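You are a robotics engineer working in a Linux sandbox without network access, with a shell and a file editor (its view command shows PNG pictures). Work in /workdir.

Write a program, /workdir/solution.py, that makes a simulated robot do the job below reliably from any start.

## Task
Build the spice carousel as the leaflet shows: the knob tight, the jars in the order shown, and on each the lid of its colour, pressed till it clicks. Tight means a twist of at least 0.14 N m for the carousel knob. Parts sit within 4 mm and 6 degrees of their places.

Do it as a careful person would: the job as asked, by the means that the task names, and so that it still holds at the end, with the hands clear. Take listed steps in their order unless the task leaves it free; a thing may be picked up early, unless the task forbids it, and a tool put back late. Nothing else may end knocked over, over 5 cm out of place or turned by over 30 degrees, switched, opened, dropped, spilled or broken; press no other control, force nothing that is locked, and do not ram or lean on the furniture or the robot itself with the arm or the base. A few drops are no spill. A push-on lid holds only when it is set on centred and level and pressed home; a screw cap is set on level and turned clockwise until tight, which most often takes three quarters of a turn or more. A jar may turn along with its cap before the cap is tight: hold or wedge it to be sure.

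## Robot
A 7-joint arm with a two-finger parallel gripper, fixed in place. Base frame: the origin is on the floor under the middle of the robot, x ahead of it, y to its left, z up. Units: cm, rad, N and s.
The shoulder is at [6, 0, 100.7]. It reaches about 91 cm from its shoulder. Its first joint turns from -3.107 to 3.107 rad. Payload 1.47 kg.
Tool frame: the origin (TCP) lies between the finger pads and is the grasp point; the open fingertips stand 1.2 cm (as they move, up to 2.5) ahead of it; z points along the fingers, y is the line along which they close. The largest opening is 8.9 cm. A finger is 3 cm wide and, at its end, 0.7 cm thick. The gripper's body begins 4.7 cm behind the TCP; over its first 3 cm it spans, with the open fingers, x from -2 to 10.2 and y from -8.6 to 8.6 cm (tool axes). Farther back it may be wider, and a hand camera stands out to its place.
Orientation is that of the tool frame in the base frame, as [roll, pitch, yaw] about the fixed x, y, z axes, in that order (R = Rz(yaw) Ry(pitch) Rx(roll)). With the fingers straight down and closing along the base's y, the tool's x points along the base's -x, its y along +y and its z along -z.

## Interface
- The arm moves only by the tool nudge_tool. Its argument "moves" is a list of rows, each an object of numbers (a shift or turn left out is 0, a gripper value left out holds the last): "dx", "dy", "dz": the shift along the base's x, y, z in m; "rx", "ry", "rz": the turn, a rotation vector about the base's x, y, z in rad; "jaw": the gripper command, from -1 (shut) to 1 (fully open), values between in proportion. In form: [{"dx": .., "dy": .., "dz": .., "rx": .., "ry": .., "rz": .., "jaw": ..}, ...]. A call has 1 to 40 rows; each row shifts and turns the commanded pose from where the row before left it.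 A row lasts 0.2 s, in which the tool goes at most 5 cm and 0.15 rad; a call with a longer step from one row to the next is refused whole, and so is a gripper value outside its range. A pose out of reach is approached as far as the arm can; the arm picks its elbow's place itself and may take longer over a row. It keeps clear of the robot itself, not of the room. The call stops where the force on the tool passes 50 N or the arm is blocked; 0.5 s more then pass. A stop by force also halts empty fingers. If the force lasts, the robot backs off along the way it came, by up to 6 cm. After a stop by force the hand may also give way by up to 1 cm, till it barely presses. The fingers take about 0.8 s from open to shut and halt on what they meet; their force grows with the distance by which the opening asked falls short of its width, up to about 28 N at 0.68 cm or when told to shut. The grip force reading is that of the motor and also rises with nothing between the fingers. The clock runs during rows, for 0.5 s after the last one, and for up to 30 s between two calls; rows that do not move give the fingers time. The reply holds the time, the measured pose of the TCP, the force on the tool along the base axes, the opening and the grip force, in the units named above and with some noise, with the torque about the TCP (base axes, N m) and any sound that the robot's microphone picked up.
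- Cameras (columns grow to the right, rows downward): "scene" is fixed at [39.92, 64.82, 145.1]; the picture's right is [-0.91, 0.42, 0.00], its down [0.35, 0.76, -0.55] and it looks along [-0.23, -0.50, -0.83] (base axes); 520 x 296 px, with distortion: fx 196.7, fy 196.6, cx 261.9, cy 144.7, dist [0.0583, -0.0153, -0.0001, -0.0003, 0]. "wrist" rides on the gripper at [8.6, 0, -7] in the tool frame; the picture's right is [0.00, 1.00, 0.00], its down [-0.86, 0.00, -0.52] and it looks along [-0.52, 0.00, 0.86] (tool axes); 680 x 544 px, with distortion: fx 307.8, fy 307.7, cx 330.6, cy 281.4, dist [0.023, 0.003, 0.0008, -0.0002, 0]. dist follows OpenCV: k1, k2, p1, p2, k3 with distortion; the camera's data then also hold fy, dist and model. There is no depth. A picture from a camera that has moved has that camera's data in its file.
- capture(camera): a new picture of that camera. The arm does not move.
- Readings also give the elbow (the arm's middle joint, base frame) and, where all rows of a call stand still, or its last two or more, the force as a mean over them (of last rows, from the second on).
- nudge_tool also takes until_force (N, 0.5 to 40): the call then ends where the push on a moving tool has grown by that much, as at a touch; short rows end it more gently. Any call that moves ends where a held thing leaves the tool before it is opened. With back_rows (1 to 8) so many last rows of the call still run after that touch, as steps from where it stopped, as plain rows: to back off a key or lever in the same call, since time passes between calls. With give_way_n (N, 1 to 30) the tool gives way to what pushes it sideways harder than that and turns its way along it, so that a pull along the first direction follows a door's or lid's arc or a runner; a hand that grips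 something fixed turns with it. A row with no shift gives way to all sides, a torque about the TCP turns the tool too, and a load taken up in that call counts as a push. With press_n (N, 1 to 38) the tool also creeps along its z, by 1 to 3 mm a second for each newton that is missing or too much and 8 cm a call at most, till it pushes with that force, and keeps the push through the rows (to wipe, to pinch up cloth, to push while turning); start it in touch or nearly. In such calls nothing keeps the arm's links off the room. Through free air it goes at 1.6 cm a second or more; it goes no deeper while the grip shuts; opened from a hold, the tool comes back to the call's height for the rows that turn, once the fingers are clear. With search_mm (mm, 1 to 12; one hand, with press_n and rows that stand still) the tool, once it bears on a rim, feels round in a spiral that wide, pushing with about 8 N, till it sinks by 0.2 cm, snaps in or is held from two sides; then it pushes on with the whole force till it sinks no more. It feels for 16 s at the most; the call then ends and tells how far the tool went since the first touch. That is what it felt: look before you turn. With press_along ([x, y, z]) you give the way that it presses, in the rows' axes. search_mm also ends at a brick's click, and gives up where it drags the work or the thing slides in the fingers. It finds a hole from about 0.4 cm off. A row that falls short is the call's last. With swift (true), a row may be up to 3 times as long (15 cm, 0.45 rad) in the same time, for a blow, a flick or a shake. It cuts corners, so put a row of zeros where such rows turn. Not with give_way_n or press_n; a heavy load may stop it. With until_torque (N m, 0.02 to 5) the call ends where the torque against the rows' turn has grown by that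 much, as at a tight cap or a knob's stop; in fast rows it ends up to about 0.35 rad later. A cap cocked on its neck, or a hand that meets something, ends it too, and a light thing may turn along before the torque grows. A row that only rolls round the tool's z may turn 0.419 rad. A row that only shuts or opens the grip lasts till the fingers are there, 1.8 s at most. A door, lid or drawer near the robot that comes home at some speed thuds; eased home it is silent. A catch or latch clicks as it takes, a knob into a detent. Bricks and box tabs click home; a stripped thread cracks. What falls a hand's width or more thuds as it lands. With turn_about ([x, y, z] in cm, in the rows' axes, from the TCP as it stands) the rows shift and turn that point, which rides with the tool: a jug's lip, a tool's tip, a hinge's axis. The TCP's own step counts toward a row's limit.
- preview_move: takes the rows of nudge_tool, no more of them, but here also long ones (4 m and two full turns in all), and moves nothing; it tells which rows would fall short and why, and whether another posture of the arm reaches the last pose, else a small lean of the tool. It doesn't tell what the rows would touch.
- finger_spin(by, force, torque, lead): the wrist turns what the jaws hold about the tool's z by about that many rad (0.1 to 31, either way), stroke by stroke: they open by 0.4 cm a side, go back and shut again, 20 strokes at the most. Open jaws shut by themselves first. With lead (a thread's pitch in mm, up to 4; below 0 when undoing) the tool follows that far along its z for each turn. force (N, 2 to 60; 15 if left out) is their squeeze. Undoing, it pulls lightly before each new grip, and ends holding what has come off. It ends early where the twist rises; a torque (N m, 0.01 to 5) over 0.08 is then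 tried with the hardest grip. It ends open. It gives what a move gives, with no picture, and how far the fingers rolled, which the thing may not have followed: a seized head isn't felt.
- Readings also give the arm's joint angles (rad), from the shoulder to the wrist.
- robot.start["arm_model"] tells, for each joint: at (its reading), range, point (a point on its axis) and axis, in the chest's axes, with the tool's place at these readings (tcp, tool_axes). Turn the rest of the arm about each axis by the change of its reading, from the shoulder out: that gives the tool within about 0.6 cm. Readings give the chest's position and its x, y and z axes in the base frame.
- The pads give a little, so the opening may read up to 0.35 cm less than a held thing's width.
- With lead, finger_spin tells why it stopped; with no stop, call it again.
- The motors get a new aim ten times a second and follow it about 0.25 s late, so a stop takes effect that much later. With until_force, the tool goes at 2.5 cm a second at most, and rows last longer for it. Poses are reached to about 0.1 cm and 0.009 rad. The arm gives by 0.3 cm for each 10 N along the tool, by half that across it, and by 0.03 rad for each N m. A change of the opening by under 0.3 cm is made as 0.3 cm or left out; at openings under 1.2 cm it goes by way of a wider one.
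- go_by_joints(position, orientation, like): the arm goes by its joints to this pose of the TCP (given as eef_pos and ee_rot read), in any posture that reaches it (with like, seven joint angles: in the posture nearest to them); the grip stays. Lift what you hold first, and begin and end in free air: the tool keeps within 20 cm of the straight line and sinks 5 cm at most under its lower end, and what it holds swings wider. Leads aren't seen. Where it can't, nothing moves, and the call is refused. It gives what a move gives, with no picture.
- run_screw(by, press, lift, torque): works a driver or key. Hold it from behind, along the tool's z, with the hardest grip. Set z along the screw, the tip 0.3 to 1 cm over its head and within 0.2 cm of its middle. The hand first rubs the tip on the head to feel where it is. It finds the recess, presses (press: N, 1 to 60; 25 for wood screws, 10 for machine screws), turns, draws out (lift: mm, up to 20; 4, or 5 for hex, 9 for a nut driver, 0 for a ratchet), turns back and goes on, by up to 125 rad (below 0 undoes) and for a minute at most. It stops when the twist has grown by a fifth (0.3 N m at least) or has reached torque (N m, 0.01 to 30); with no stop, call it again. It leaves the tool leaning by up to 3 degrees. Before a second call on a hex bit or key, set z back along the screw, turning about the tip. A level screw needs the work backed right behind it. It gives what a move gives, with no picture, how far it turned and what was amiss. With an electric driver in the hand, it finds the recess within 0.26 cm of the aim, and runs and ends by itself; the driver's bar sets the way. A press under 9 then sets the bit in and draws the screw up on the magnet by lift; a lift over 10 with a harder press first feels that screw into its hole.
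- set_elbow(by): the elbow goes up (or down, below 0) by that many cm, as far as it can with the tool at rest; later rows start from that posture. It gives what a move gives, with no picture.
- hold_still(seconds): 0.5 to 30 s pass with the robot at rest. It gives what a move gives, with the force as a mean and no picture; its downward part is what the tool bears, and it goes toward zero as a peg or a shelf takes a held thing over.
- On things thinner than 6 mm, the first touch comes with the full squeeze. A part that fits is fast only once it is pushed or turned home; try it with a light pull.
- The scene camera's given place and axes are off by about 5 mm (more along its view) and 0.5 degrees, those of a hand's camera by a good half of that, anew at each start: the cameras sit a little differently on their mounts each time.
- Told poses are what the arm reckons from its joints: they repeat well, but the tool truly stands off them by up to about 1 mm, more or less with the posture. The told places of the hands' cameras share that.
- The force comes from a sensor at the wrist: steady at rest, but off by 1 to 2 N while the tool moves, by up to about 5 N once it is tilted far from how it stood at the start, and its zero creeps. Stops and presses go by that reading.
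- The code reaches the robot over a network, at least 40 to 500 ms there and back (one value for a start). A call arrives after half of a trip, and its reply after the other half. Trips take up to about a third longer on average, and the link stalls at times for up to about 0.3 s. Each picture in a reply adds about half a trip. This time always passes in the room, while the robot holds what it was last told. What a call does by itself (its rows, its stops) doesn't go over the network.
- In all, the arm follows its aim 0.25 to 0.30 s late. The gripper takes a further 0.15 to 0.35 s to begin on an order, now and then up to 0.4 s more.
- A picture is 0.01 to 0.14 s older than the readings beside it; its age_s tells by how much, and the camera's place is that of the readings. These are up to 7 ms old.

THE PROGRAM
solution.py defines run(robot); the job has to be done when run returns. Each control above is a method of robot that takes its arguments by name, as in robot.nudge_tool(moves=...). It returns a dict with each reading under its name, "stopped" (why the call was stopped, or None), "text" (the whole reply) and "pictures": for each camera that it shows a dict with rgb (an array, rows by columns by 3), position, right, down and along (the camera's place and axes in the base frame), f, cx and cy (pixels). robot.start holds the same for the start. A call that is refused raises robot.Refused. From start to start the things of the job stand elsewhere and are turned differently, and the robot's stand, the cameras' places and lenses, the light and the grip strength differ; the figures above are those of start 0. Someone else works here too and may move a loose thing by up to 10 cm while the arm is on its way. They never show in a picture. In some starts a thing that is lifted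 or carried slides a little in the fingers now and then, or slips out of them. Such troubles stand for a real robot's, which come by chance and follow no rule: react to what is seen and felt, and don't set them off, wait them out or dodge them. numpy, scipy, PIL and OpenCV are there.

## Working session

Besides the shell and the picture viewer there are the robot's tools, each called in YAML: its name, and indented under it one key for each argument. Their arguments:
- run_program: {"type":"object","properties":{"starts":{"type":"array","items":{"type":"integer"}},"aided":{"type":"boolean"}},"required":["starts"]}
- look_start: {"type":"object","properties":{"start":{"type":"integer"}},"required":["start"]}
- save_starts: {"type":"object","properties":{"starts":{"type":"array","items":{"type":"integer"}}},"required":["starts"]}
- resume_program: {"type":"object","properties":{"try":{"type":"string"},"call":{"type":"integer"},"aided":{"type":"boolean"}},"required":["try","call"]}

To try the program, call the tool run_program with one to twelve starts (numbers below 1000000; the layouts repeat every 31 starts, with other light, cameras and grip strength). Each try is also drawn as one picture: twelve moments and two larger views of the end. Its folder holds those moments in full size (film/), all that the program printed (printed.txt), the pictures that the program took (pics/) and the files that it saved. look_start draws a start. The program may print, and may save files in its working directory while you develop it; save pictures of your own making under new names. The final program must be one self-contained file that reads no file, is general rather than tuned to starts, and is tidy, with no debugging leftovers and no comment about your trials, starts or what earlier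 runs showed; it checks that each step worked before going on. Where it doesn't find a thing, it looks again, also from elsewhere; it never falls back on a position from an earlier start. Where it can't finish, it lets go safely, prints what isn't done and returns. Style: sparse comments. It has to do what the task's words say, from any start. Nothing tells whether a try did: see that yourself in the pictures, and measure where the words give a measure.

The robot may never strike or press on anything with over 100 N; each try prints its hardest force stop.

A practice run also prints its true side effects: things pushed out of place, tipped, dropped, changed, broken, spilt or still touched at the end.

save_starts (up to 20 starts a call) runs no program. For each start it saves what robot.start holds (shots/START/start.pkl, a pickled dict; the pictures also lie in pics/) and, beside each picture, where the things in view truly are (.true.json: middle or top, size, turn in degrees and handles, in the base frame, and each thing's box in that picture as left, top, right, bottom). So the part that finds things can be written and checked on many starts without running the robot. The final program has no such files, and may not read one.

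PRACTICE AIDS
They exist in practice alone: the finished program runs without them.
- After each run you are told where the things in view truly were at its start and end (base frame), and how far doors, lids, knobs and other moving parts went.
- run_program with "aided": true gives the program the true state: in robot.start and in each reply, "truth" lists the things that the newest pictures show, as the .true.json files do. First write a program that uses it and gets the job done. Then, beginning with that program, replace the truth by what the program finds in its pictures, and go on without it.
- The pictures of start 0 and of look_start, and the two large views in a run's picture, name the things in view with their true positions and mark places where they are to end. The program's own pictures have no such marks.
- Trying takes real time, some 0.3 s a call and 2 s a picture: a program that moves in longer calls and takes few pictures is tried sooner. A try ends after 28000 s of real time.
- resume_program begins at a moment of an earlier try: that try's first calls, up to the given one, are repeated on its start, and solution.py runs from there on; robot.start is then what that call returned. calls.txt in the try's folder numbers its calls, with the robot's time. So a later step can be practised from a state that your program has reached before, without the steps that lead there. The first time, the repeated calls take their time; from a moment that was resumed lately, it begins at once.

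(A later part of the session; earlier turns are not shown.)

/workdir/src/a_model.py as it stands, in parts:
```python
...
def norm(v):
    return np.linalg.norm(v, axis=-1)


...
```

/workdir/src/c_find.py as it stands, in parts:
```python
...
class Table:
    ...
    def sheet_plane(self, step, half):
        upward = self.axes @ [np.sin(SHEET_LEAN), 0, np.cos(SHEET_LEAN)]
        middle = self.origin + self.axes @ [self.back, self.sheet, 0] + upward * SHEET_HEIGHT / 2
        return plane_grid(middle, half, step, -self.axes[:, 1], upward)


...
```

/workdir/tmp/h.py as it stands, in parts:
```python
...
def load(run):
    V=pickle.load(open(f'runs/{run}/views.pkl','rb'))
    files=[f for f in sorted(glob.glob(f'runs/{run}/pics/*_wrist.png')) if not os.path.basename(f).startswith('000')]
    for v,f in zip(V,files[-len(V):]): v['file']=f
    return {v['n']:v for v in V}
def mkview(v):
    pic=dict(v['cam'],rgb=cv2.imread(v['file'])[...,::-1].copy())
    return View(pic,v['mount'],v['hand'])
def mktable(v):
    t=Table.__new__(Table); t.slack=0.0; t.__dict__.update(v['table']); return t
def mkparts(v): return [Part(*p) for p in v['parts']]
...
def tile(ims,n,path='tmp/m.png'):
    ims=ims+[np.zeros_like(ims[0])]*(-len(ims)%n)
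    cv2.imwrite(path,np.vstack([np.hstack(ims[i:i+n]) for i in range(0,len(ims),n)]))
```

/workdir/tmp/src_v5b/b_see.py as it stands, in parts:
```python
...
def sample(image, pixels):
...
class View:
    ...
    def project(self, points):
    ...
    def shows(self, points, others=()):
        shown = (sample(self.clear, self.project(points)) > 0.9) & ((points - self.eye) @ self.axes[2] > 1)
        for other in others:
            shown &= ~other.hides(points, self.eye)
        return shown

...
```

run_program:
  starts: [131,133,143,144,145,146,147,148,149,150,151,152]

```text
start 131: the program ran to its end; ended at 869 s after 282 calls; force stops 0; side effects: none; picture: runs/037_start131/film.png
truly, at the start (base frame, cm): carousel base middle [66.5, 17.2, 81.3], turned -113.0 degrees; bamboo turntable middle [73.0, 43.0, 76.0], turned -95.0 degrees; bamboo jar ring middle [73.7, -3.6, 75.5], turned 6.0 degrees; steel sleeve middle [50.5, 5.6, 76.3], turned 119.0 degrees; red spice jar middle [58.2, 36.0, 77.5], turned -42.0 degrees; yellow spice jar middle [52.1, 13.6, 77.5], turned -105.0 degrees; green spice jar middle [44.3, 49.4, 77.5], turned 178.0 degrees; orange spice jar middle [80.3, 24.9, 77.5], turned 123.0 degrees; blue spice jar middle [49.9, 37.8, 77.5], turned 119.0 degrees; black spice jar middle [57.7, 46.2, 77.5], turned 57.0 degrees; carousel knob middle [46.8, 21.0, 75.6], turned 152.0 degrees; red jar lid middle [44.6, -3.5, 74.8], turned -87.0 degrees; yellow jar lid middle [59.4, -14.1, 74.8], turned -19.0 degrees; green jar lid middle [58.0, 1.3, 74.8], turned -99.0 degrees; orange jar lid middle [44.5, 4.6, 74.8], turned 23.0 degrees; blue jar lid middle [49.9, -15.2, 74.8], turned 178.0 degrees
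truly, at the end (base frame, cm): bamboo turntable middle [66.2, 17.1, 77.8], turned -89.0 degrees; bamboo jar ring middle [66.4, 17.1, 81.3], turned 44.0 degrees; steel sleeve middle [66.3, 17.1, 85.1], turned 112.0 degrees; red spice jar middle [70.7, 21.3, 80.1], turned -42.0 degrees; yellow spice jar middle [65.1, 22.9, 80.1], turned -74.0 degrees; green spice jar middle [60.8, 18.7, 80.1], turned 42.0 degrees; orange spice jar middle [62.1, 12.9, 80.1], turned 143.0 degrees; blue spice jar middle [67.9, 11.4, 80.1], turned 120.0 degrees; black spice jar middle [72.1, 15.6, 80.1], turned 87.0 degrees; carousel knob middle [66.3, 17.1, 89.1], turned 159.0 degrees; red jar lid middle [70.7, 21.3, 83.3], turned -86.0 degrees; yellow jar lid middle [65.1, 22.9, 83.3], turned 4.0 degrees; green jar lid middle [60.8, 18.7, 83.3], turned -151.0 degrees; orange jar lid middle [62.1, 12.9, 83.3], turned -16.0 degrees; blue jar lid middle [67.9, 11.4, 83.3], turned 14.0 degrees; black jar lid middle [72.1, 15.6, 83.3], turned -63.0 degrees
done; 16; real; 789; cpu; 59

start 133: the program ran to its end; ended at 735 s after 285 calls; force stops 0; side effects: none; picture: runs/037_start133/film.png
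truly, at the start (base frame, cm): carousel base middle [56.6, 16.6, 81.3], turned 25.0 degrees; bamboo turntable middle [67.4, 42.4, 76.0], turned -92.0 degrees; bamboo jar ring middle [67.8, -6.1, 75.5], turned 109.0 degrees; steel sleeve middle [40.9, 31.4, 76.3], turned 93.0 degrees; red spice jar middle [51.9, 38.7, 77.5], turned -126.0 degrees; yellow spice jar middle [77.0, 20.3, 77.5], turned 160.0 degrees; green spice jar middle [42.6, 46.7, 77.5], turned -34.0 degrees; orange spice jar middle [47.8, 30.9, 77.5], turned 100.0 degrees; blue spice jar middle [40.3, 38.0, 77.5], turned 31.0 degrees; black spice jar middle [51.6, 46.1, 77.5], turned -147.0 degrees; carousel knob middle [43.1, 16.4, 75.6], turned -52.0 degrees; red jar lid middle [42.8, -18.5, 74.8], turned -91.0 degrees; yellow jar lid middle [42.3, -3.3, 74.8], turned -119.0 degrees; green jar lid middle [73.2, 11.1, 74.8], turned -20.0 degrees; orange jar lid middle [38.9, 7.6, 74.8], turned -154.0 degrees; blue jar lid middle [42.4, -11.4, 74.8], turned -114.0 degrees
truly, at the end (base frame, cm): bamboo turntable middle [56.6, 16.6, 77.8], turned -82.0 degrees; bamboo jar ring middle [56.6, 16.6, 81.3], turned 105.0 degrees; steel sleeve middle [56.5, 16.6, 85.1], turned 81.0 degrees; red spice jar middle [55.2, 22.3, 80.1], turned -126.0 degrees; yellow spice jar middle [51.1, 18.2, 80.1], turned 158.0 degrees; green spice jar middle [52.5, 12.4, 80.1], turned -88.0 degrees; orange spice jar middle [58.3, 10.9, 80.1], turned 99.0 degrees; blue spice jar middle [62.4, 15.0, 80.1], turned 16.0 degrees; black spice jar middle [60.9, 20.8, 80.1], turned -56.0 degrees; carousel knob middle [56.6, 16.6, 89.1], turned -43.0 degrees; red jar lid middle [55.2, 22.3, 83.3], turned -98.0 degrees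; yellow jar lid middle [51.1, 18.2, 83.3], turned -112.0 degrees; green jar lid middle [52.5, 12.4, 83.3], turned -23.0 degrees; orange jar lid middle [58.3, 10.9, 83.3], turned 131.0 degrees; blue jar lid middle [62.4, 15.0, 83.3], turned -114.0 degrees; black jar lid middle [60.9, 20.8, 83.3], turned -89.0 degrees
done; 16; real; 690; cpu; 61

start 143: the program ran to its end; ended at 765 s after 290 calls; force stops 0; side effects: none; picture: runs/037_start143/film.png
truly, at the start (base frame, cm): carousel base middle [39.3, 57.1, 81.3], turned -42.0 degrees; bamboo turntable middle [21.8, 82.5, 76.0], turned 132.0 degrees; bamboo jar ring middle [58.1, 46.8, 75.5], turned 147.0 degrees; steel sleeve middle [24.2, 51.8, 76.3], turned -101.0 degrees; red spice jar middle [34.3, 75.9, 77.5], turned 36.0 degrees; yellow spice jar middle [28.4, 67.0, 77.5], turned 158.0 degrees; green spice jar middle [10.8, 67.8, 77.5], turned -119.0 degrees; orange spice jar middle [21.6, 62.7, 77.5], turned -110.0 degrees; blue spice jar middle [14.1, 49.2, 77.5], turned -40.0 degrees; black spice jar middle [2.9, 70.3, 77.5], turned -63.0 degrees; carousel knob middle [30.6, 45.5, 75.6], turned -89.0 degrees; red jar lid middle [30.4, 35.2, 74.8], turned -54.0 degrees; yellow jar lid middle [48.9, 30.4, 74.8], turned 103.0 degrees; green jar lid middle [49.2, 65.5, 74.8], turned -172.0 degrees; orange jar lid middle [37.1, 41.4, 74.8], turned -52.0 degrees; blue jar lid middle [37.1, 26.6, 74.8], turned -5.0 degrees
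truly, at the end (base frame, cm): bamboo turntable middle [39.3, 57.1, 77.8], turned 123.0 degrees; bamboo jar ring middle [39.3, 57.2, 81.3], turned 158.0 degrees; steel sleeve middle [39.2, 57.1, 85.1], turned -101.0 degrees; red spice jar middle [40.2, 51.3, 80.1], turned 43.0 degrees; yellow spice jar middle [44.7, 55.1, 80.1], turned 166.0 degrees; green spice jar middle [43.9, 60.8, 80.1], turned -117.0 degrees; orange spice jar middle [38.5, 63.1, 80.1], turned -111.0 degrees; blue spice jar middle [33.9, 59.5, 80.1], turned -37.0 degrees; black spice jar middle [34.6, 53.7, 80.1], turned 139.0 degrees; carousel knob middle [39.3, 57.1, 89.1], turned -83.0 degrees; red jar lid middle [40.2, 51.3, 83.3], turned -67.0 degrees; yellow jar lid middle [44.7, 55.1, 83.3], turned -33.0 degrees; green jar lid middle [43.9, 60.8, 83.3], turned -156.0 degrees; orange jar lid middle [38.5, 63.1, 83.3], turned 90.0 degrees; blue jar lid middle [33.9, 59.5, 83.3], turned 20.0 degrees; black jar lid middle [34.6, 53.7, 83.3], turned 40.0 degrees
done; 16; real; 732; cpu; 60

start 144: the program ran to its end; ended at 884 s after 313 calls; force stops 0; side effects: none; picture: runs/037_start144/film.png
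truly, at the start (base frame, cm): carousel base middle [75.9, 6.2, 81.3], turned 170.0 degrees; bamboo turntable middle [73.0, 27.8, 76.0], turned -98.0 degrees; bamboo jar ring middle [76.5, -13.8, 75.5], turned -83.0 degrees; steel sleeve middle [57.7, -5.6, 76.3], turned -40.0 degrees; red spice jar middle [49.9, 20.7, 77.5], turned -152.0 degrees; yellow spice jar middle [47.9, 13.5, 77.5], turned 20.0 degrees; green spice jar middle [43.1, 35.6, 77.5], turned 82.0 degrees; orange spice jar middle [58.0, 19.3, 77.5], turned -156.0 degrees; blue spice jar middle [57.9, 31.2, 77.5], turned -100.0 degrees; black spice jar middle [50.2, 36.5, 77.5], turned 164.0 degrees; carousel knob middle [55.2, 9.8, 75.6], turned 3.0 degrees; red jar lid middle [51.6, -8.2, 74.8], turned -69.0 degrees; yellow jar lid middle [77.6, -29.8, 74.8], turned -119.0 degrees; green jar lid middle [63.4, 5.3, 74.8], turned -81.0 degrees; orange jar lid middle [53.3, 0.3, 74.8], turned 0.0 degrees; blue jar lid middle [57.7, -16.5, 74.8], turned 148.0 degrees
truly, at the end (base frame, cm): bamboo turntable middle [73.7, 6.0, 77.8], turned -97.0 degrees; bamboo jar ring middle [73.8, 6.0, 81.3], turned -78.0 degrees; steel sleeve middle [73.8, 6.0, 85.1], turned -38.0 degrees; red spice jar middle [78.0, 10.1, 80.1], turned -156.0 degrees; yellow spice jar middle [72.6, 11.9, 80.1], turned 27.0 degrees; green spice jar middle [68.3, 7.8, 80.1], turned -1.0 degrees; orange spice jar middle [69.5, 2.1, 80.1], turned -157.0 degrees; blue spice jar middle [75.2, 0.2, 80.1], turned -100.0 degrees; black spice jar middle [79.3, 4.2, 80.1], turned 105.0 degrees; carousel knob middle [73.7, 6.0, 89.1], turned 4.0 degrees; red jar lid middle [78.0, 10.1, 83.3], turned -74.0 degrees; yellow jar lid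 middle [72.6, 11.9, 83.3], turned -98.0 degrees; green jar lid middle [68.3, 7.8, 83.3], turned -13.0 degrees; orange jar lid middle [69.5, 2.1, 83.3], turned -14.0 degrees; blue jar lid middle [75.2, 0.2, 83.3], turned 126.0 degrees; black jar lid middle [79.3, 4.2, 83.3], turned -29.0 degrees
done; 16; real; 796; cpu; 78; 114 TROUBLE red jar the red jar is not where it was

start 145: the program ran to its end; ended at 777 s after 289 calls; force stops 0; side effects: none; picture: runs/037_start145/film.png
truly, at the start (base frame, cm): carousel base middle [51.6, 7.3, 81.3], turned -92.0 degrees; bamboo turntable middle [52.8, 25.8, 76.0], turned -86.0 degrees; bamboo jar ring middle [62.2, -17.2, 75.5], turned -96.0 degrees; steel sleeve middle [26.4, 24.7, 76.3], turned -150.0 degrees; red spice jar middle [38.8, 17.5, 77.5], turned 158.0 degrees; yellow spice jar middle [26.9, 1.6, 77.5], turned 50.0 degrees; green spice jar middle [56.8, 40.6, 77.5], turned -40.0 degrees; orange spice jar middle [30.7, 9.5, 77.5], turned 173.0 degrees; blue spice jar middle [33.9, 29.4, 77.5], turned 121.0 degrees; black spice jar middle [31.5, 37.2, 77.5], turned 30.0 degrees; carousel knob middle [45.4, -5.3, 75.6], turned 15.0 degrees; red jar lid middle [38.4, -3.8, 74.8], turned -70.0 degrees; yellow jar lid middle [38.4, -11.6, 74.8], turned 37.0 degrees; green jar lid middle [62.8, -0.5, 74.8], turned -81.0 degrees; orange jar lid middle [29.4, -9.0, 74.8], turned -149.0 degrees; blue jar lid middle [30.5, -22.5, 74.8], turned -125.0 degrees
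truly, at the end (base frame, cm): bamboo turntable middle [51.6, 7.2, 77.8], turned -104.0 degrees; bamboo jar ring middle [51.6, 7.3, 81.3], turned -75.0 degrees; steel sleeve middle [51.7, 7.3, 85.1], turned -152.0 degrees; red spice jar middle [47.5, 3.3, 80.1], turned 159.0 degrees; yellow spice jar middle [53.1, 1.7, 80.1], turned 39.0 degrees; green spice jar middle [57.4, 5.8, 80.1], turned 4.0 degrees; orange spice jar middle [55.8, 11.5, 80.1], turned 173.0 degrees; blue spice jar middle [50.2, 13.1, 80.1], turned 122.0 degrees; black spice jar middle [46.0, 9.0, 80.1], turned -137.0 degrees; carousel knob middle [51.6, 7.3, 89.1], turned 21.0 degrees; red jar lid middle [47.5, 3.3, 83.3], turned -76.0 degrees; yellow jar lid middle [53.1, 1.7, 83.3], turned 36.0 degrees; green jar lid middle [57.4, 5.8, 83.3], turned -71.0 degrees; orange jar lid middle [55.8, 11.5, 83.3], turned -142.0 degrees; blue jar lid middle [50.2, 13.1, 83.3], turned -86.0 degrees; black jar lid middle [46.0, 9.0, 83.3], turned 47.0 degrees
done; 16; real; 725; cpu; 78; 239 TROUBLE green lid the green lid left the fingers

start 146: the program ran to its end; ended at 842 s after 324 calls; force stops 0; side effects: none; picture: runs/037_start146/film.png
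truly, at the start (base frame, cm): carousel base middle [42.6, 59.5, 81.3], turned -48.0 degrees; bamboo turntable middle [27.3, 81.5, 76.0], turned -89.0 degrees; bamboo jar ring middle [59.3, 45.1, 75.5], turned -42.0 degrees; steel sleeve middle [15.9, 53.4, 76.3], turned 26.0 degrees; red spice jar middle [26.8, 52.3, 77.5], turned -79.0 degrees; yellow spice jar middle [29.8, 45.3, 77.5], turned -130.0 degrees; green spice jar middle [3.4, 65.2, 77.5], turned -105.0 degrees; orange spice jar middle [23.3, 58.8, 77.5], turned -47.0 degrees; blue spice jar middle [21.1, 47.0, 77.5], turned -171.0 degrees; black spice jar middle [14.6, 71.0, 77.5], turned -44.0 degrees; carousel knob middle [40.7, 41.5, 75.6], turned -98.0 degrees; red jar lid middle [35.2, 50.5, 74.8], turned -108.0 degrees; yellow jar lid middle [52.7, 31.5, 74.8], turned -116.0 degrees; green jar lid middle [56.3, 65.5, 74.8], turned 156.0 degrees; orange jar lid middle [32.9, 35.1, 74.8], turned -109.0 degrees; blue jar lid middle [62.0, 28.9, 74.8], turned -130.0 degrees
truly, at the end (base frame, cm): bamboo turntable middle [41.6, 58.3, 77.8], turned -92.0 degrees; bamboo jar ring middle [41.7, 58.4, 81.3], turned -30.0 degrees; steel sleeve middle [41.7, 58.4, 85.1], turned 30.0 degrees; red spice jar middle [41.6, 64.3, 80.1], turned -78.0 degrees; yellow spice jar middle [36.5, 61.3, 80.1], turned -99.0 degrees; green spice jar middle [36.6, 55.6, 80.1], turned 119.0 degrees; orange spice jar middle [41.7, 52.5, 80.1], turned -44.0 degrees; blue spice jar middle [46.9, 55.5, 80.1], turned -170.0 degrees; black spice jar middle [46.7, 61.4, 80.1], turned -99.0 degrees; carousel knob middle [41.6, 58.3, 89.1], turned -89.0 degrees; red jar lid middle [41.6, 64.3, 83.3], turned -13.0 degrees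; yellow jar lid middle [36.5, 61.3, 83.3], turned -86.0 degrees; green jar lid middle [36.6, 55.6, 83.3], turned -175.0 degrees; orange jar lid middle [41.7, 52.5, 83.3], turned -129.0 degrees; blue jar lid middle [46.9, 55.5, 83.3], turned 37.0 degrees; black jar lid middle [46.7, 61.4, 83.3], turned -161.0 degrees
done; 16; real; 743; cpu; 72; 226 TROUBLE black lid the black lid left the fingers

start 147: the program ran to its end; ended at 794 s after 302 calls; force stops 0; side effects: none; picture: runs/037_start147/film.png
truly, at the start (base frame, cm): carousel base middle [61.8, 17.0, 81.3], turned -90.0 degrees; bamboo turntable middle [66.7, 42.5, 76.0], turned -72.0 degrees; bamboo jar ring middle [65.1, -8.6, 75.5], turned -179.0 degrees; steel sleeve middle [52.1, 28.0, 76.3], turned -96.0 degrees; red spice jar middle [50.6, 34.4, 77.5], turned 161.0 degrees; yellow spice jar middle [41.1, 10.2, 77.5], turned 13.0 degrees; green spice jar middle [40.3, 18.3, 77.5], turned -39.0 degrees; orange spice jar middle [48.9, 20.5, 77.5], turned -112.0 degrees; blue spice jar middle [47.7, 43.0, 77.5], turned -84.0 degrees; black spice jar middle [40.0, 49.4, 77.5], turned 53.0 degrees; carousel knob middle [39.5, 36.4, 75.6], turned 162.0 degrees; red jar lid middle [68.7, 5.4, 74.8], turned 17.0 degrees; yellow jar lid middle [45.2, 2.2, 74.8], turned -63.0 degrees; green jar lid middle [47.0, -14.3, 74.8], turned 80.0 degrees; orange jar lid middle [55.8, 5.4, 74.8], turned 98.0 degrees; blue jar lid middle [42.7, -4.7, 74.8], turned -88.0 degrees
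truly, at the end (base frame, cm): bamboo turntable middle [61.9, 17.0, 77.8], turned -98.0 degrees; bamboo jar ring middle [61.8, 17.0, 81.3], turned -135.0 degrees; steel sleeve middle [61.8, 17.1, 85.1], turned -104.0 degrees; red spice jar middle [66.0, 21.1, 80.1], turned 161.0 degrees; yellow spice jar middle [60.4, 22.7, 80.1], turned 26.0 degrees; green spice jar middle [56.0, 18.6, 80.1], turned -47.0 degrees; orange spice jar middle [57.8, 12.9, 80.1], turned -105.0 degrees; blue spice jar middle [63.4, 11.4, 80.1], turned -71.0 degrees; black spice jar middle [67.7, 15.5, 80.1], turned 84.0 degrees; carousel knob middle [61.8, 17.0, 89.1], turned 163.0 degrees; red jar lid middle [66.0, 21.1, 83.3], turned 85.0 degrees; yellow jar lid middle [60.4, 22.7, 83.3], turned -54.0 degrees; green jar lid middle [56.0, 18.6, 83.3], turned 161.0 degrees; orange jar lid middle [57.8, 12.9, 83.3], turned 46.0 degrees; blue jar lid middle [63.4, 11.4, 83.3], turned -104.0 degrees; black jar lid middle [67.7, 15.5, 83.3], turned 5.0 degrees
done; 16; real; 758; cpu; 72; 33 TROUBLE turntable the turntable is not where it was

start 148: the program ran to its end; ended at 761 s after 293 calls; force stops 0; side effects: none; picture: runs/037_start148/film.png
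truly, at the start (base frame, cm): carousel base middle [66.9, 2.4, 81.3], turned -8.0 degrees; bamboo turntable middle [70.7, 21.8, 76.0], turned -177.0 degrees; bamboo jar ring middle [71.4, -17.1, 75.5], turned -93.0 degrees; steel sleeve middle [46.0, 4.9, 76.3], turned -38.0 degrees; red spice jar middle [53.1, 5.3, 77.5], turned -10.0 degrees; yellow spice jar middle [55.2, 14.5, 77.5], turned 2.0 degrees; green spice jar middle [51.4, 32.2, 77.5], turned -69.0 degrees; orange spice jar middle [50.1, 25.2, 77.5], turned 171.0 degrees; blue spice jar middle [43.4, 16.6, 77.5], turned -104.0 degrees; black spice jar middle [61.4, 36.4, 77.5], turned 62.0 degrees; carousel knob middle [52.1, -8.8, 75.6], turned 154.0 degrees; red jar lid middle [39.3, -2.1, 74.8], turned -72.0 degrees; yellow jar lid middle [46.4, -1.7, 74.8], turned -179.0 degrees; green jar lid middle [39.8, -29.7, 74.8], turned -131.0 degrees; orange jar lid middle [52.4, -26.9, 74.8], turned -43.0 degrees; blue jar lid middle [67.9, -31.8, 74.8], turned -96.0 degrees
truly, at the end (base frame, cm): bamboo turntable middle [67.0, 2.4, 77.8], turned -177.0 degrees; bamboo jar ring middle [67.0, 2.4, 81.3], turned -85.0 degrees; steel sleeve middle [67.0, 2.4, 85.1], turned -39.0 degrees; red spice jar middle [72.2, 0.0, 80.1], turned -4.0 degrees; yellow spice jar middle [71.8, 5.7, 80.1], turned 2.0 degrees; green spice jar middle [66.4, 8.2, 80.1], turned 73.0 degrees; orange spice jar middle [61.7, 4.9, 80.1], turned 167.0 degrees; blue spice jar middle [62.2, -1.0, 80.1], turned -106.0 degrees; black spice jar middle [67.5, -3.6, 80.1], turned 48.0 degrees; carousel knob middle [66.9, 2.4, 89.1], turned 161.0 degrees; red jar lid middle [72.2, 0.0, 83.3], turned -74.0 degrees; yellow jar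 lid middle [71.8, 5.7, 83.3], turned -179.0 degrees; green jar lid middle [66.4, 8.2, 83.3], turned -125.0 degrees; orange jar lid middle [61.7, 4.9, 83.3], turned -62.0 degrees; blue jar lid middle [62.2, -1.0, 83.3], turned 52.0 degrees; black jar lid middle [67.5, -3.6, 83.3], turned -63.0 degrees
done; 16; real; 713; cpu; 89; 96 TROUBLE black jar the black jar is not where it was; 150 TROUBLE green jar the green jar is not where it was

start 149: the program ran to its end; ended at 737 s after 286 calls; force stops 0; side effects: none; picture: runs/037_start149/film.png
truly, at the start (base frame, cm): carousel base middle [73.2, 14.7, 81.3], turned 170.0 degrees; bamboo turntable middle [73.7, 41.6, 76.0], turned -83.0 degrees; bamboo jar ring middle [72.8, -6.4, 75.5], turned -97.0 degrees; steel sleeve middle [44.8, 18.1, 76.3], turned 146.0 degrees; red spice jar middle [59.0, 23.9, 77.5], turned -142.0 degrees; yellow spice jar middle [47.4, 29.3, 77.5], turned -1.0 degrees; green spice jar middle [43.0, 47.5, 77.5], turned 46.0 degrees; orange spice jar middle [57.6, 30.8, 77.5], turned -81.0 degrees; blue spice jar middle [56.6, 39.5, 77.5], turned 50.0 degrees; black spice jar middle [51.2, 47.0, 77.5], turned -70.0 degrees; carousel knob middle [48.4, 8.0, 75.6], turned 16.0 degrees; red jar lid middle [57.9, -6.3, 74.8], turned -169.0 degrees; yellow jar lid middle [54.7, -13.0, 74.8], turned -10.0 degrees; green jar lid middle [57.2, 1.1, 74.8], turned -87.0 degrees; orange jar lid middle [55.4, 9.8, 74.8], turned 106.0 degrees; blue jar lid middle [49.2, 0.2, 74.8], turned -126.0 degrees
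truly, at the end (base frame, cm): bamboo turntable middle [72.5, 14.2, 77.8], turned -97.0 degrees; bamboo jar ring middle [72.7, 14.3, 81.3], turned -74.0 degrees; steel sleeve middle [72.6, 14.3, 85.1], turned 144.0 degrees; red spice jar middle [67.0, 15.8, 80.1], turned -143.0 degrees; yellow spice jar middle [68.7, 10.1, 80.1], turned 5.0 degrees; green spice jar middle [74.3, 8.5, 80.1], turned 46.0 degrees; orange spice jar middle [78.4, 12.7, 80.1], turned -82.0 degrees; blue spice jar middle [76.8, 18.4, 80.1], turned 51.0 degrees; black spice jar middle [71.2, 19.9, 80.1], turned 64.0 degrees; carousel knob middle [72.6, 14.3, 89.1], turned 23.0 degrees; red jar lid middle [67.0, 15.8, 83.3], turned 145.0 degrees; yellow jar lid middle [68.7, 10.1, 83.3], turned 94.0 degrees; green jar lid middle [74.3, 8.5, 83.3], turned -116.0 degrees; orange jar lid middle [78.4, 12.7, 83.3], turned 136.0 degrees; blue jar lid middle [76.8, 18.4, 83.3], turned -125.0 degrees; black jar lid middle [71.2, 19.9, 83.3], turned 177.0 degrees
done; 16; real; 692; cpu; 58

start 150: the program ran to its end; ended at 738 s after 276 calls; force stops 0; side effects: none; picture: runs/037_start150/film.png
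truly, at the start (base frame, cm): carousel base middle [48.1, 11.1, 81.3], turned 8.0 degrees; bamboo turntable middle [61.4, 37.5, 76.0], turned 7.0 degrees; bamboo jar ring middle [63.8, -11.8, 75.5], turned 179.0 degrees; steel sleeve middle [59.0, 22.4, 76.3], turned -133.0 degrees; red spice jar middle [34.6, 41.3, 77.5], turned -1.0 degrees; yellow spice jar middle [45.3, 36.1, 77.5], turned 131.0 degrees; green spice jar middle [39.7, 50.5, 77.5], turned -73.0 degrees; orange spice jar middle [41.6, 27.4, 77.5], turned 39.0 degrees; blue spice jar middle [33.0, 51.9, 77.5], turned 177.0 degrees; black spice jar middle [46.2, 43.6, 77.5], turned -116.0 degrees; carousel knob middle [66.1, 14.0, 75.6], turned -136.0 degrees; red jar lid middle [40.2, -7.3, 74.8], turned -36.0 degrees; yellow jar lid middle [44.1, -14.0, 74.8], turned -1.0 degrees; green jar lid middle [35.0, 20.0, 74.8], turned -67.0 degrees; orange jar lid middle [64.1, 2.5, 74.8], turned 62.0 degrees; blue jar lid middle [34.8, -16.4, 74.8], turned -60.0 degrees
truly, at the end (base frame, cm): bamboo turntable middle [48.0, 11.1, 77.8], turned 8.0 degrees; bamboo jar ring middle [48.0, 11.1, 81.3], turned -141.0 degrees; steel sleeve middle [48.0, 11.0, 85.1], turned -135.0 degrees; red spice jar middle [52.6, 14.8, 80.1], turned -1.0 degrees; yellow spice jar middle [47.0, 16.9, 80.1], turned 132.0 degrees; green spice jar middle [42.5, 13.3, 80.1], turned 150.0 degrees; orange spice jar middle [43.5, 7.4, 80.1], turned 37.0 degrees; blue spice jar middle [49.0, 5.1, 80.1], turned -160.0 degrees; black spice jar middle [53.6, 9.0, 80.1], turned -148.0 degrees; carousel knob middle [48.0, 11.0, 89.1], turned -128.0 degrees; red jar lid middle [52.6, 14.8, 83.3], turned 1.0 degrees; yellow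 jar lid middle [47.0, 16.9, 83.3], turned 14.0 degrees; green jar lid middle [42.5, 13.3, 83.3], turned -54.0 degrees; orange jar lid middle [43.5, 7.4, 83.3], turned 68.0 degrees; blue jar lid middle [49.0, 5.1, 83.3], turned 106.0 degrees; black jar lid middle [53.6, 9.0, 83.3], turned 159.0 degrees
done; 16; real; 691; cpu; 64

start 151: the program ran to its end; ended at 807 s after 287 calls; force stops 0; side effects: none; picture: runs/037_start151/film.png
truly, at the start (base frame, cm): carousel base middle [66.8, 17.0, 81.3], turned -90.0 degrees; bamboo turntable middle [71.4, 37.5, 76.0], turned -180.0 degrees; bamboo jar ring middle [69.5, -4.2, 75.5], turned -86.0 degrees; steel sleeve middle [54.7, 8.8, 76.3], turned 55.0 degrees; red spice jar middle [58.3, 27.9, 77.5], turned -2.0 degrees; yellow spice jar middle [44.7, 29.3, 77.5], turned -46.0 degrees; green spice jar middle [46.7, 42.1, 77.5], turned -98.0 degrees; orange spice jar middle [56.2, 21.2, 77.5], turned 5.0 degrees; blue spice jar middle [47.6, 20.4, 77.5], turned 142.0 degrees; black spice jar middle [56.7, 44.5, 77.5], turned 50.0 degrees; carousel knob middle [78.0, 21.1, 75.6], turned 69.0 degrees; red jar lid middle [48.3, 6.3, 74.8], turned 2.0 degrees; yellow jar lid middle [46.7, -3.6, 74.8], turned -110.0 degrees; green jar lid middle [54.7, 1.8, 74.8], turned -91.0 degrees; orange jar lid middle [53.6, -14.8, 74.8], turned -126.0 degrees; blue jar lid middle [73.6, -18.1, 74.8], turned 87.0 degrees
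truly, at the end (base frame, cm): bamboo turntable middle [66.7, 16.9, 77.8], turned 175.0 degrees; bamboo jar ring middle [66.8, 16.9, 81.3], turned -71.0 degrees; steel sleeve middle [66.8, 17.0, 85.1], turned 55.0 degrees; red spice jar middle [63.0, 12.6, 80.1], turned 49.0 degrees; yellow spice jar middle [68.8, 11.3, 80.1], turned -46.0 degrees; green spice jar middle [72.6, 15.6, 80.1], turned -118.0 degrees; orange spice jar middle [70.8, 21.2, 80.1], turned -132.0 degrees; blue spice jar middle [65.1, 22.5, 80.1], turned 142.0 degrees; black spice jar middle [61.2, 18.1, 80.1], turned 36.0 degrees; carousel knob middle [66.8, 16.9, 89.1], turned 99.0 degrees; red jar lid middle [63.0, 12.6, 83.3], turned 2.0 degrees; yellow jar lid middle [68.8, 11.3, 83.3], turned -141.0 degrees; green jar lid middle [72.6, 15.6, 83.3], turned -89.0 degrees; orange jar lid middle [70.8, 21.2, 83.3], turned -166.0 degrees; blue jar lid middle [65.1, 22.5, 83.3], turned 64.0 degrees; black jar lid middle [61.2, 18.1, 83.3], turned -84.0 degrees
done; 16; real; 729; cpu; 62

start 152: the program ran to its end; ended at 780 s after 290 calls; force stops 0; side effects: none; picture: runs/037_start152/film.png
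truly, at the start (base frame, cm): carousel base middle [45.0, 57.2, 81.3], turned -143.0 degrees; bamboo turntable middle [31.2, 75.4, 76.0], turned -18.0 degrees; bamboo jar ring middle [63.9, 40.9, 75.5], turned 41.0 degrees; steel sleeve middle [45.9, 21.4, 76.3], turned 102.0 degrees; red spice jar middle [23.9, 59.8, 77.5], turned -138.0 degrees; yellow spice jar middle [37.0, 45.5, 77.5], turned -116.0 degrees; green spice jar middle [26.2, 45.9, 77.5], turned 131.0 degrees; orange spice jar middle [59.1, 60.1, 77.5], turned -124.0 degrees; blue spice jar middle [18.3, 54.9, 77.5], turned 73.0 degrees; black spice jar middle [13.2, 62.3, 77.5], turned 165.0 degrees; carousel knob middle [29.1, 54.1, 75.6], turned -91.0 degrees; red jar lid middle [35.7, 35.0, 74.8], turned 91.0 degrees; yellow jar lid middle [61.1, 24.2, 74.8], turned -41.0 degrees; green jar lid middle [45.6, 37.1, 74.8], turned -75.0 degrees; orange jar lid middle [41.3, 29.3, 74.8], turned -4.0 degrees; blue jar lid middle [54.3, 19.2, 74.8], turned -15.0 degrees
truly, at the end (base frame, cm): bamboo turntable middle [44.0, 56.4, 77.8], turned -9.0 degrees; bamboo jar ring middle [44.0, 56.5, 81.3], turned 19.0 degrees; steel sleeve middle [44.0, 56.5, 85.1], turned 97.0 degrees; red spice jar middle [45.1, 62.4, 80.1], turned -139.0 degrees; yellow spice jar middle [39.6, 60.4, 80.1], turned -62.0 degrees; green spice jar middle [38.5, 54.7, 80.1], turned 108.0 degrees; orange spice jar middle [42.9, 50.8, 80.1], turned -101.0 degrees; blue spice jar middle [48.6, 52.8, 80.1], turned 67.0 degrees; black spice jar middle [49.6, 58.5, 80.1], turned 146.0 degrees; carousel knob middle [43.9, 56.5, 89.1], turned -86.0 degrees; red jar lid middle [45.1, 62.4, 83.3], turned 68.0 degrees; yellow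 jar lid middle [39.6, 60.4, 83.3], turned -55.0 degrees; green jar lid middle [38.5, 54.7, 83.3], turned -83.0 degrees; orange jar lid middle [42.9, 50.8, 83.3], turned -21.0 degrees; blue jar lid middle [48.6, 52.8, 83.3], turned 172.0 degrees; black jar lid middle [49.6, 58.5, 83.3], turned -133.0 degrees
done; 16; real; 721; cpu; 59
```

```bash
cd /workdir; cat > tmp/t44.py <<'E'
exec(open('tmp/h.py').read())
best=None
for run in ('037_start150','037_start145','037_start151'):
    V=load(run)
    for n,v in V.items():
        if not v['table']: continue
        t=mktable(v); vw=mkview(v)
        pl=t.sheet_plane(1.0,21)[7:-7]
        sh=vw.shows(pl.reshape(-1,3),mkparts(v)).mean(); d=norm(pl.reshape(-1,3).mean(0)-vw.eye)
        if sh>0.9 and (best is None or d<best[0]): best=(d,run,n,t,vw)
d,run,n,t,vw=best; print(d,run,n)
pl=t.sheet_plane(0.035,21.5)
im=sample(vw.image,vw.project(pl))[::-1]
h=len(im); im=im[int(h*0.14):int(h*0.86)]
cv2.imwrite('tmp/m.png',(np.clip(im/np.percentile(im,95),0,1)*255).astype(np.uint8)[...,::-1])
E
python tmp/t44.py; ls tmp | tr '\n' ' '
```

```text
P.pkl a.png b.png b_flip.py b_go.py b_plain.py b_tip.py b_tip2.py b_tip3.py c.png cam.py dims.py e1.py e2.py e3.py e4.py e40.py e41.py e42.py e43.py e44.py e45.py e46.py e47.py e5.py e6.py e7.py ed.py fk.py h.py hand.py head.py lay.py layouts.pkl m.png m2.png mkresume.py mont.py o1.txt o2.txt prof.py r.py s_new.txt s_old.txt seated.py simtip.py simtip_old.py src_v1 src_v2 src_v3 src_v4 src_v5 src_v5b t1.py t10.py t11.py t12.py t13.py t14.py t15.py t16.py t17.py t2.py t20.py t21.py t22.py t23.py t24.py t25.py t26.py t27.py t3.py t30.py t31.py t32.py t33.py t34.py t35.py t36.py t4.py t40.py t41.py t44.py t5.py t6.py t7.py t8.py t9.py v.py Traceback (most recent call last):
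  File "/workdir/tmp/t44.py", line 11, in <module>
    d,run,n,t,vw=best; print(d,run,n)
    ^^^^^^^^^^^^
TypeError: cannot unpack non-iterable NoneType object
```

View /workdir/tmp/m.png

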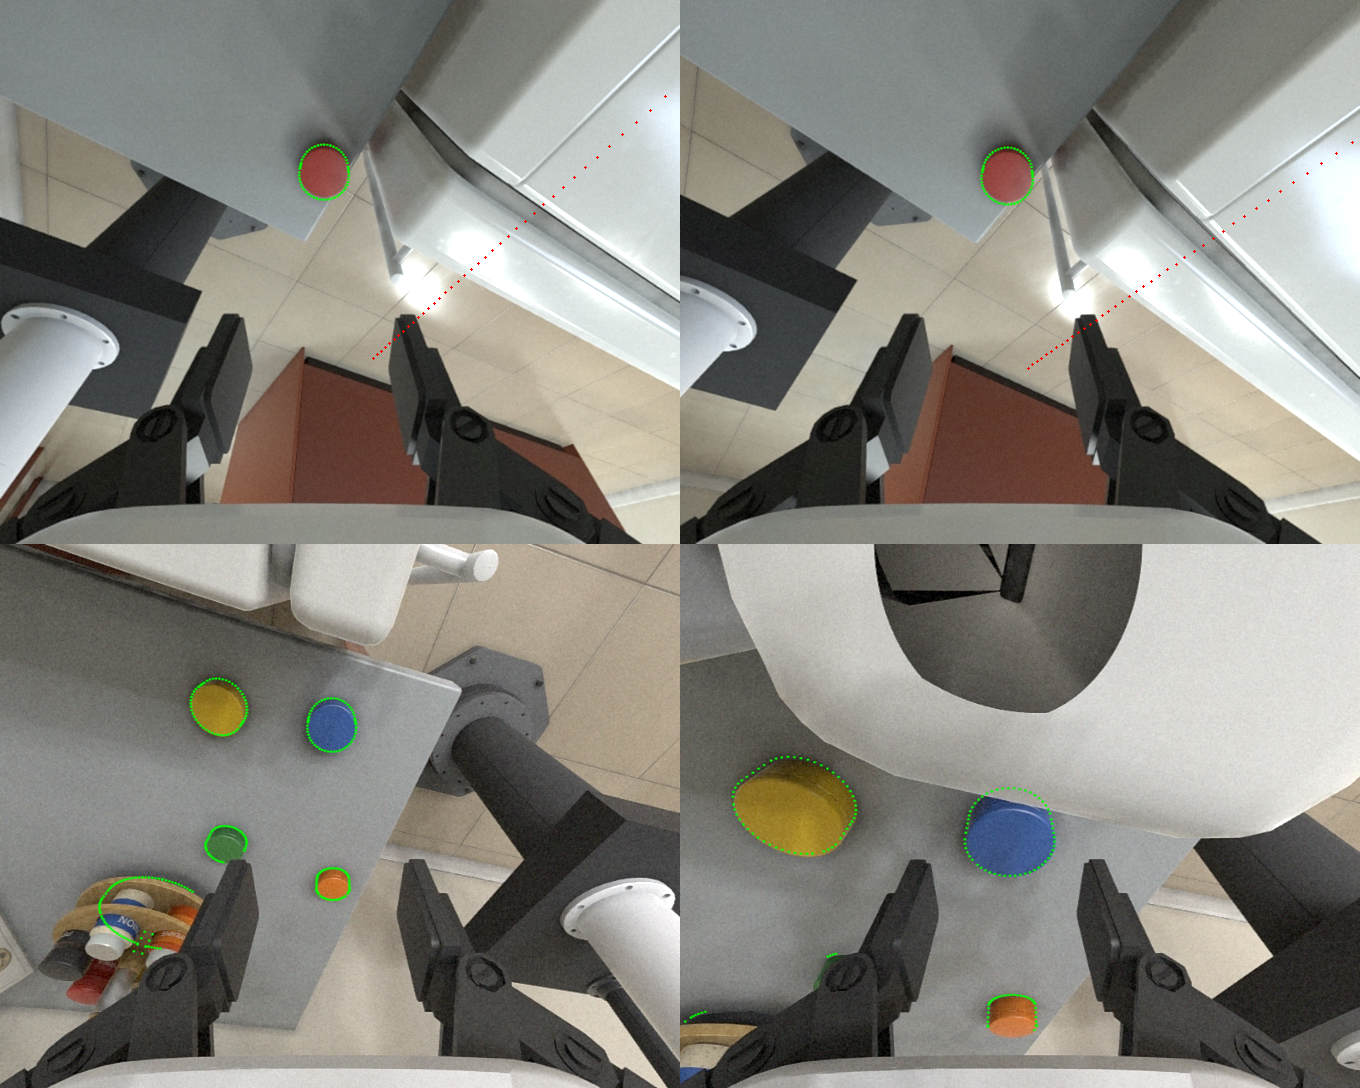

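```bash
cd /workdir; cat > tmp/t44.py <<'E'
exec(open('tmp/h.py').read())
c=[]
for run in ('037_start150','037_start145','037_start151','037_start147'):
    V=load(run); ref=[v for v in V.values() if v['table']][0]; t=mktable(ref)
    for n,v in V.items():
        vw=mkview(v)
        pl=t.sheet_plane(1.0,21)[7:-7]
        sh=vw.shows(pl.reshape(-1,3),mkparts(v)).mean(); d=norm(pl.reshape(-1,3).mean(0)-vw.eye)
        c.append((d-150*sh,sh,d,run,n,t,vw))
c.sort(key=lambda x:x[0]); ims=[]
for _,sh,d,run,n,t,vw in c[:2]:
    print(sh,d,run,n)
    pl=t.sheet_plane(0.05,21.5)
    im=sample(vw.image,vw.project(pl))[::-1]
    h=len(im); im=im[int(h*0.14):int(h*0.86)]
    ims.append((np.clip(im/np.percentile(im,95),0,1)*255).astype(np.uint8)[...,::-1])
tile(ims,2)
E
python tmp/t44.py
```

```text
bash: 10531 Killed                     python tmp/t44.py
```

View /workdir/tmp/m.png

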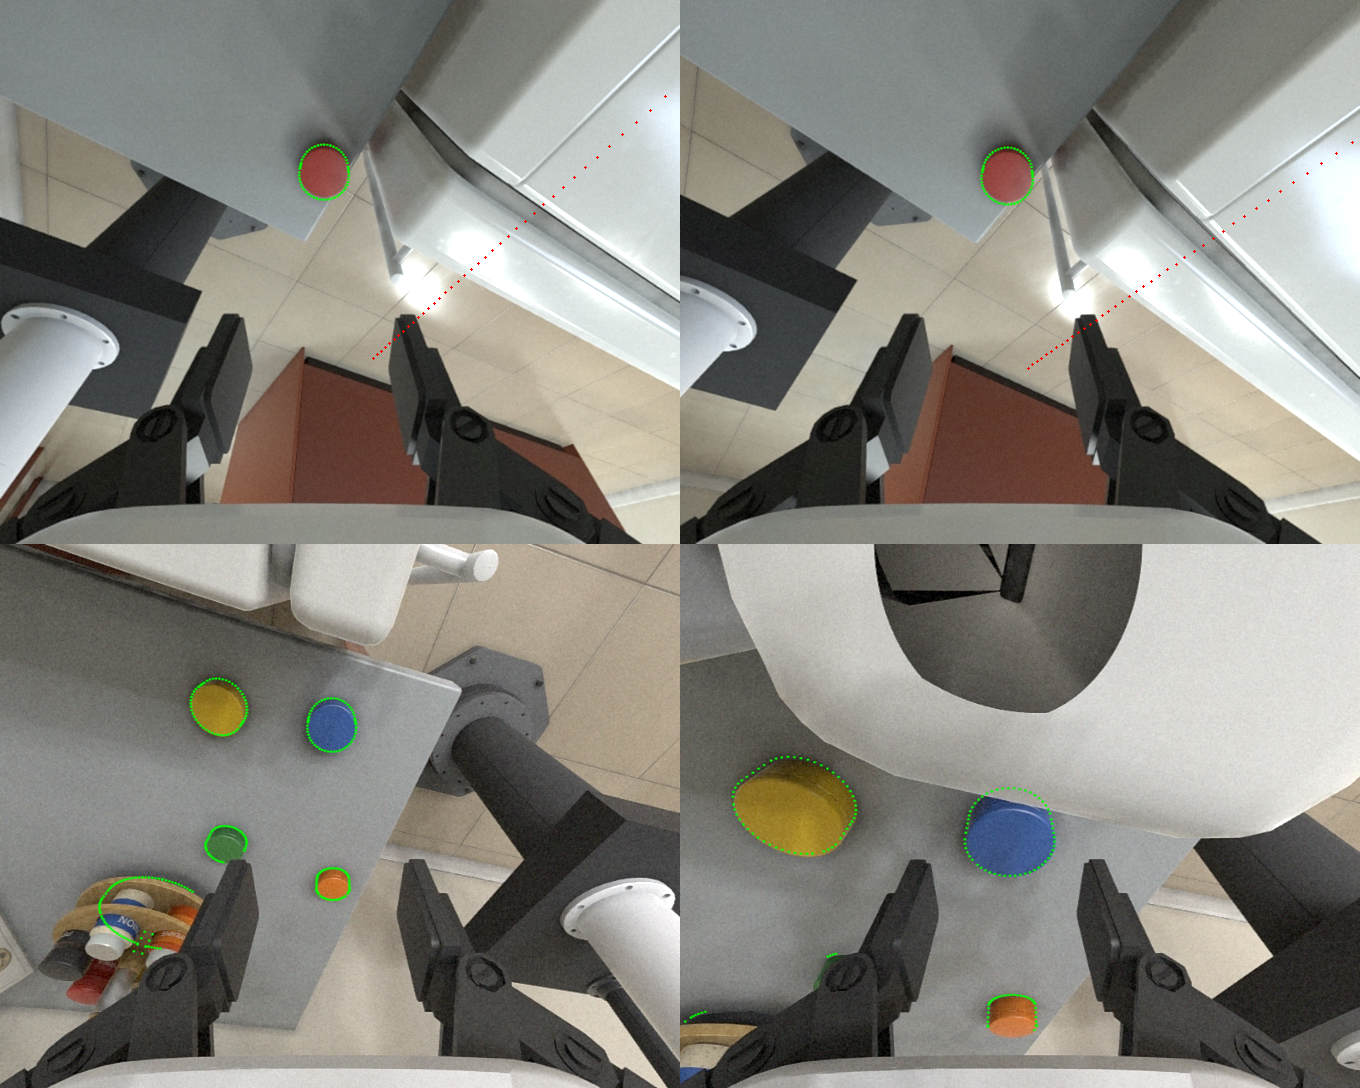

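```bash
cd /workdir; sed -i 's/c.append((d-150\*sh,sh,d,run,n,t,vw))/c.append((d-150*sh,sh,d,run,n,t,v))/; s/    print(sh,d,run,n)/    vw=mkview(vw); print(sh,d,run,n)/; s/^tile(ims,2)/tile(ims,2,"tmp\/leaf.png")/' tmp/t44.py; python tmp/t44.py; ls -la tmp/leaf.png
```

```text
0.8075380914194066 60.50973633569098 037_start145 242
0.8035284683239775 60.40229049669434 037_start145 6
-rw-r--r-- 1 agent agent 1383368 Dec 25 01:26 tmp/leaf.png
```

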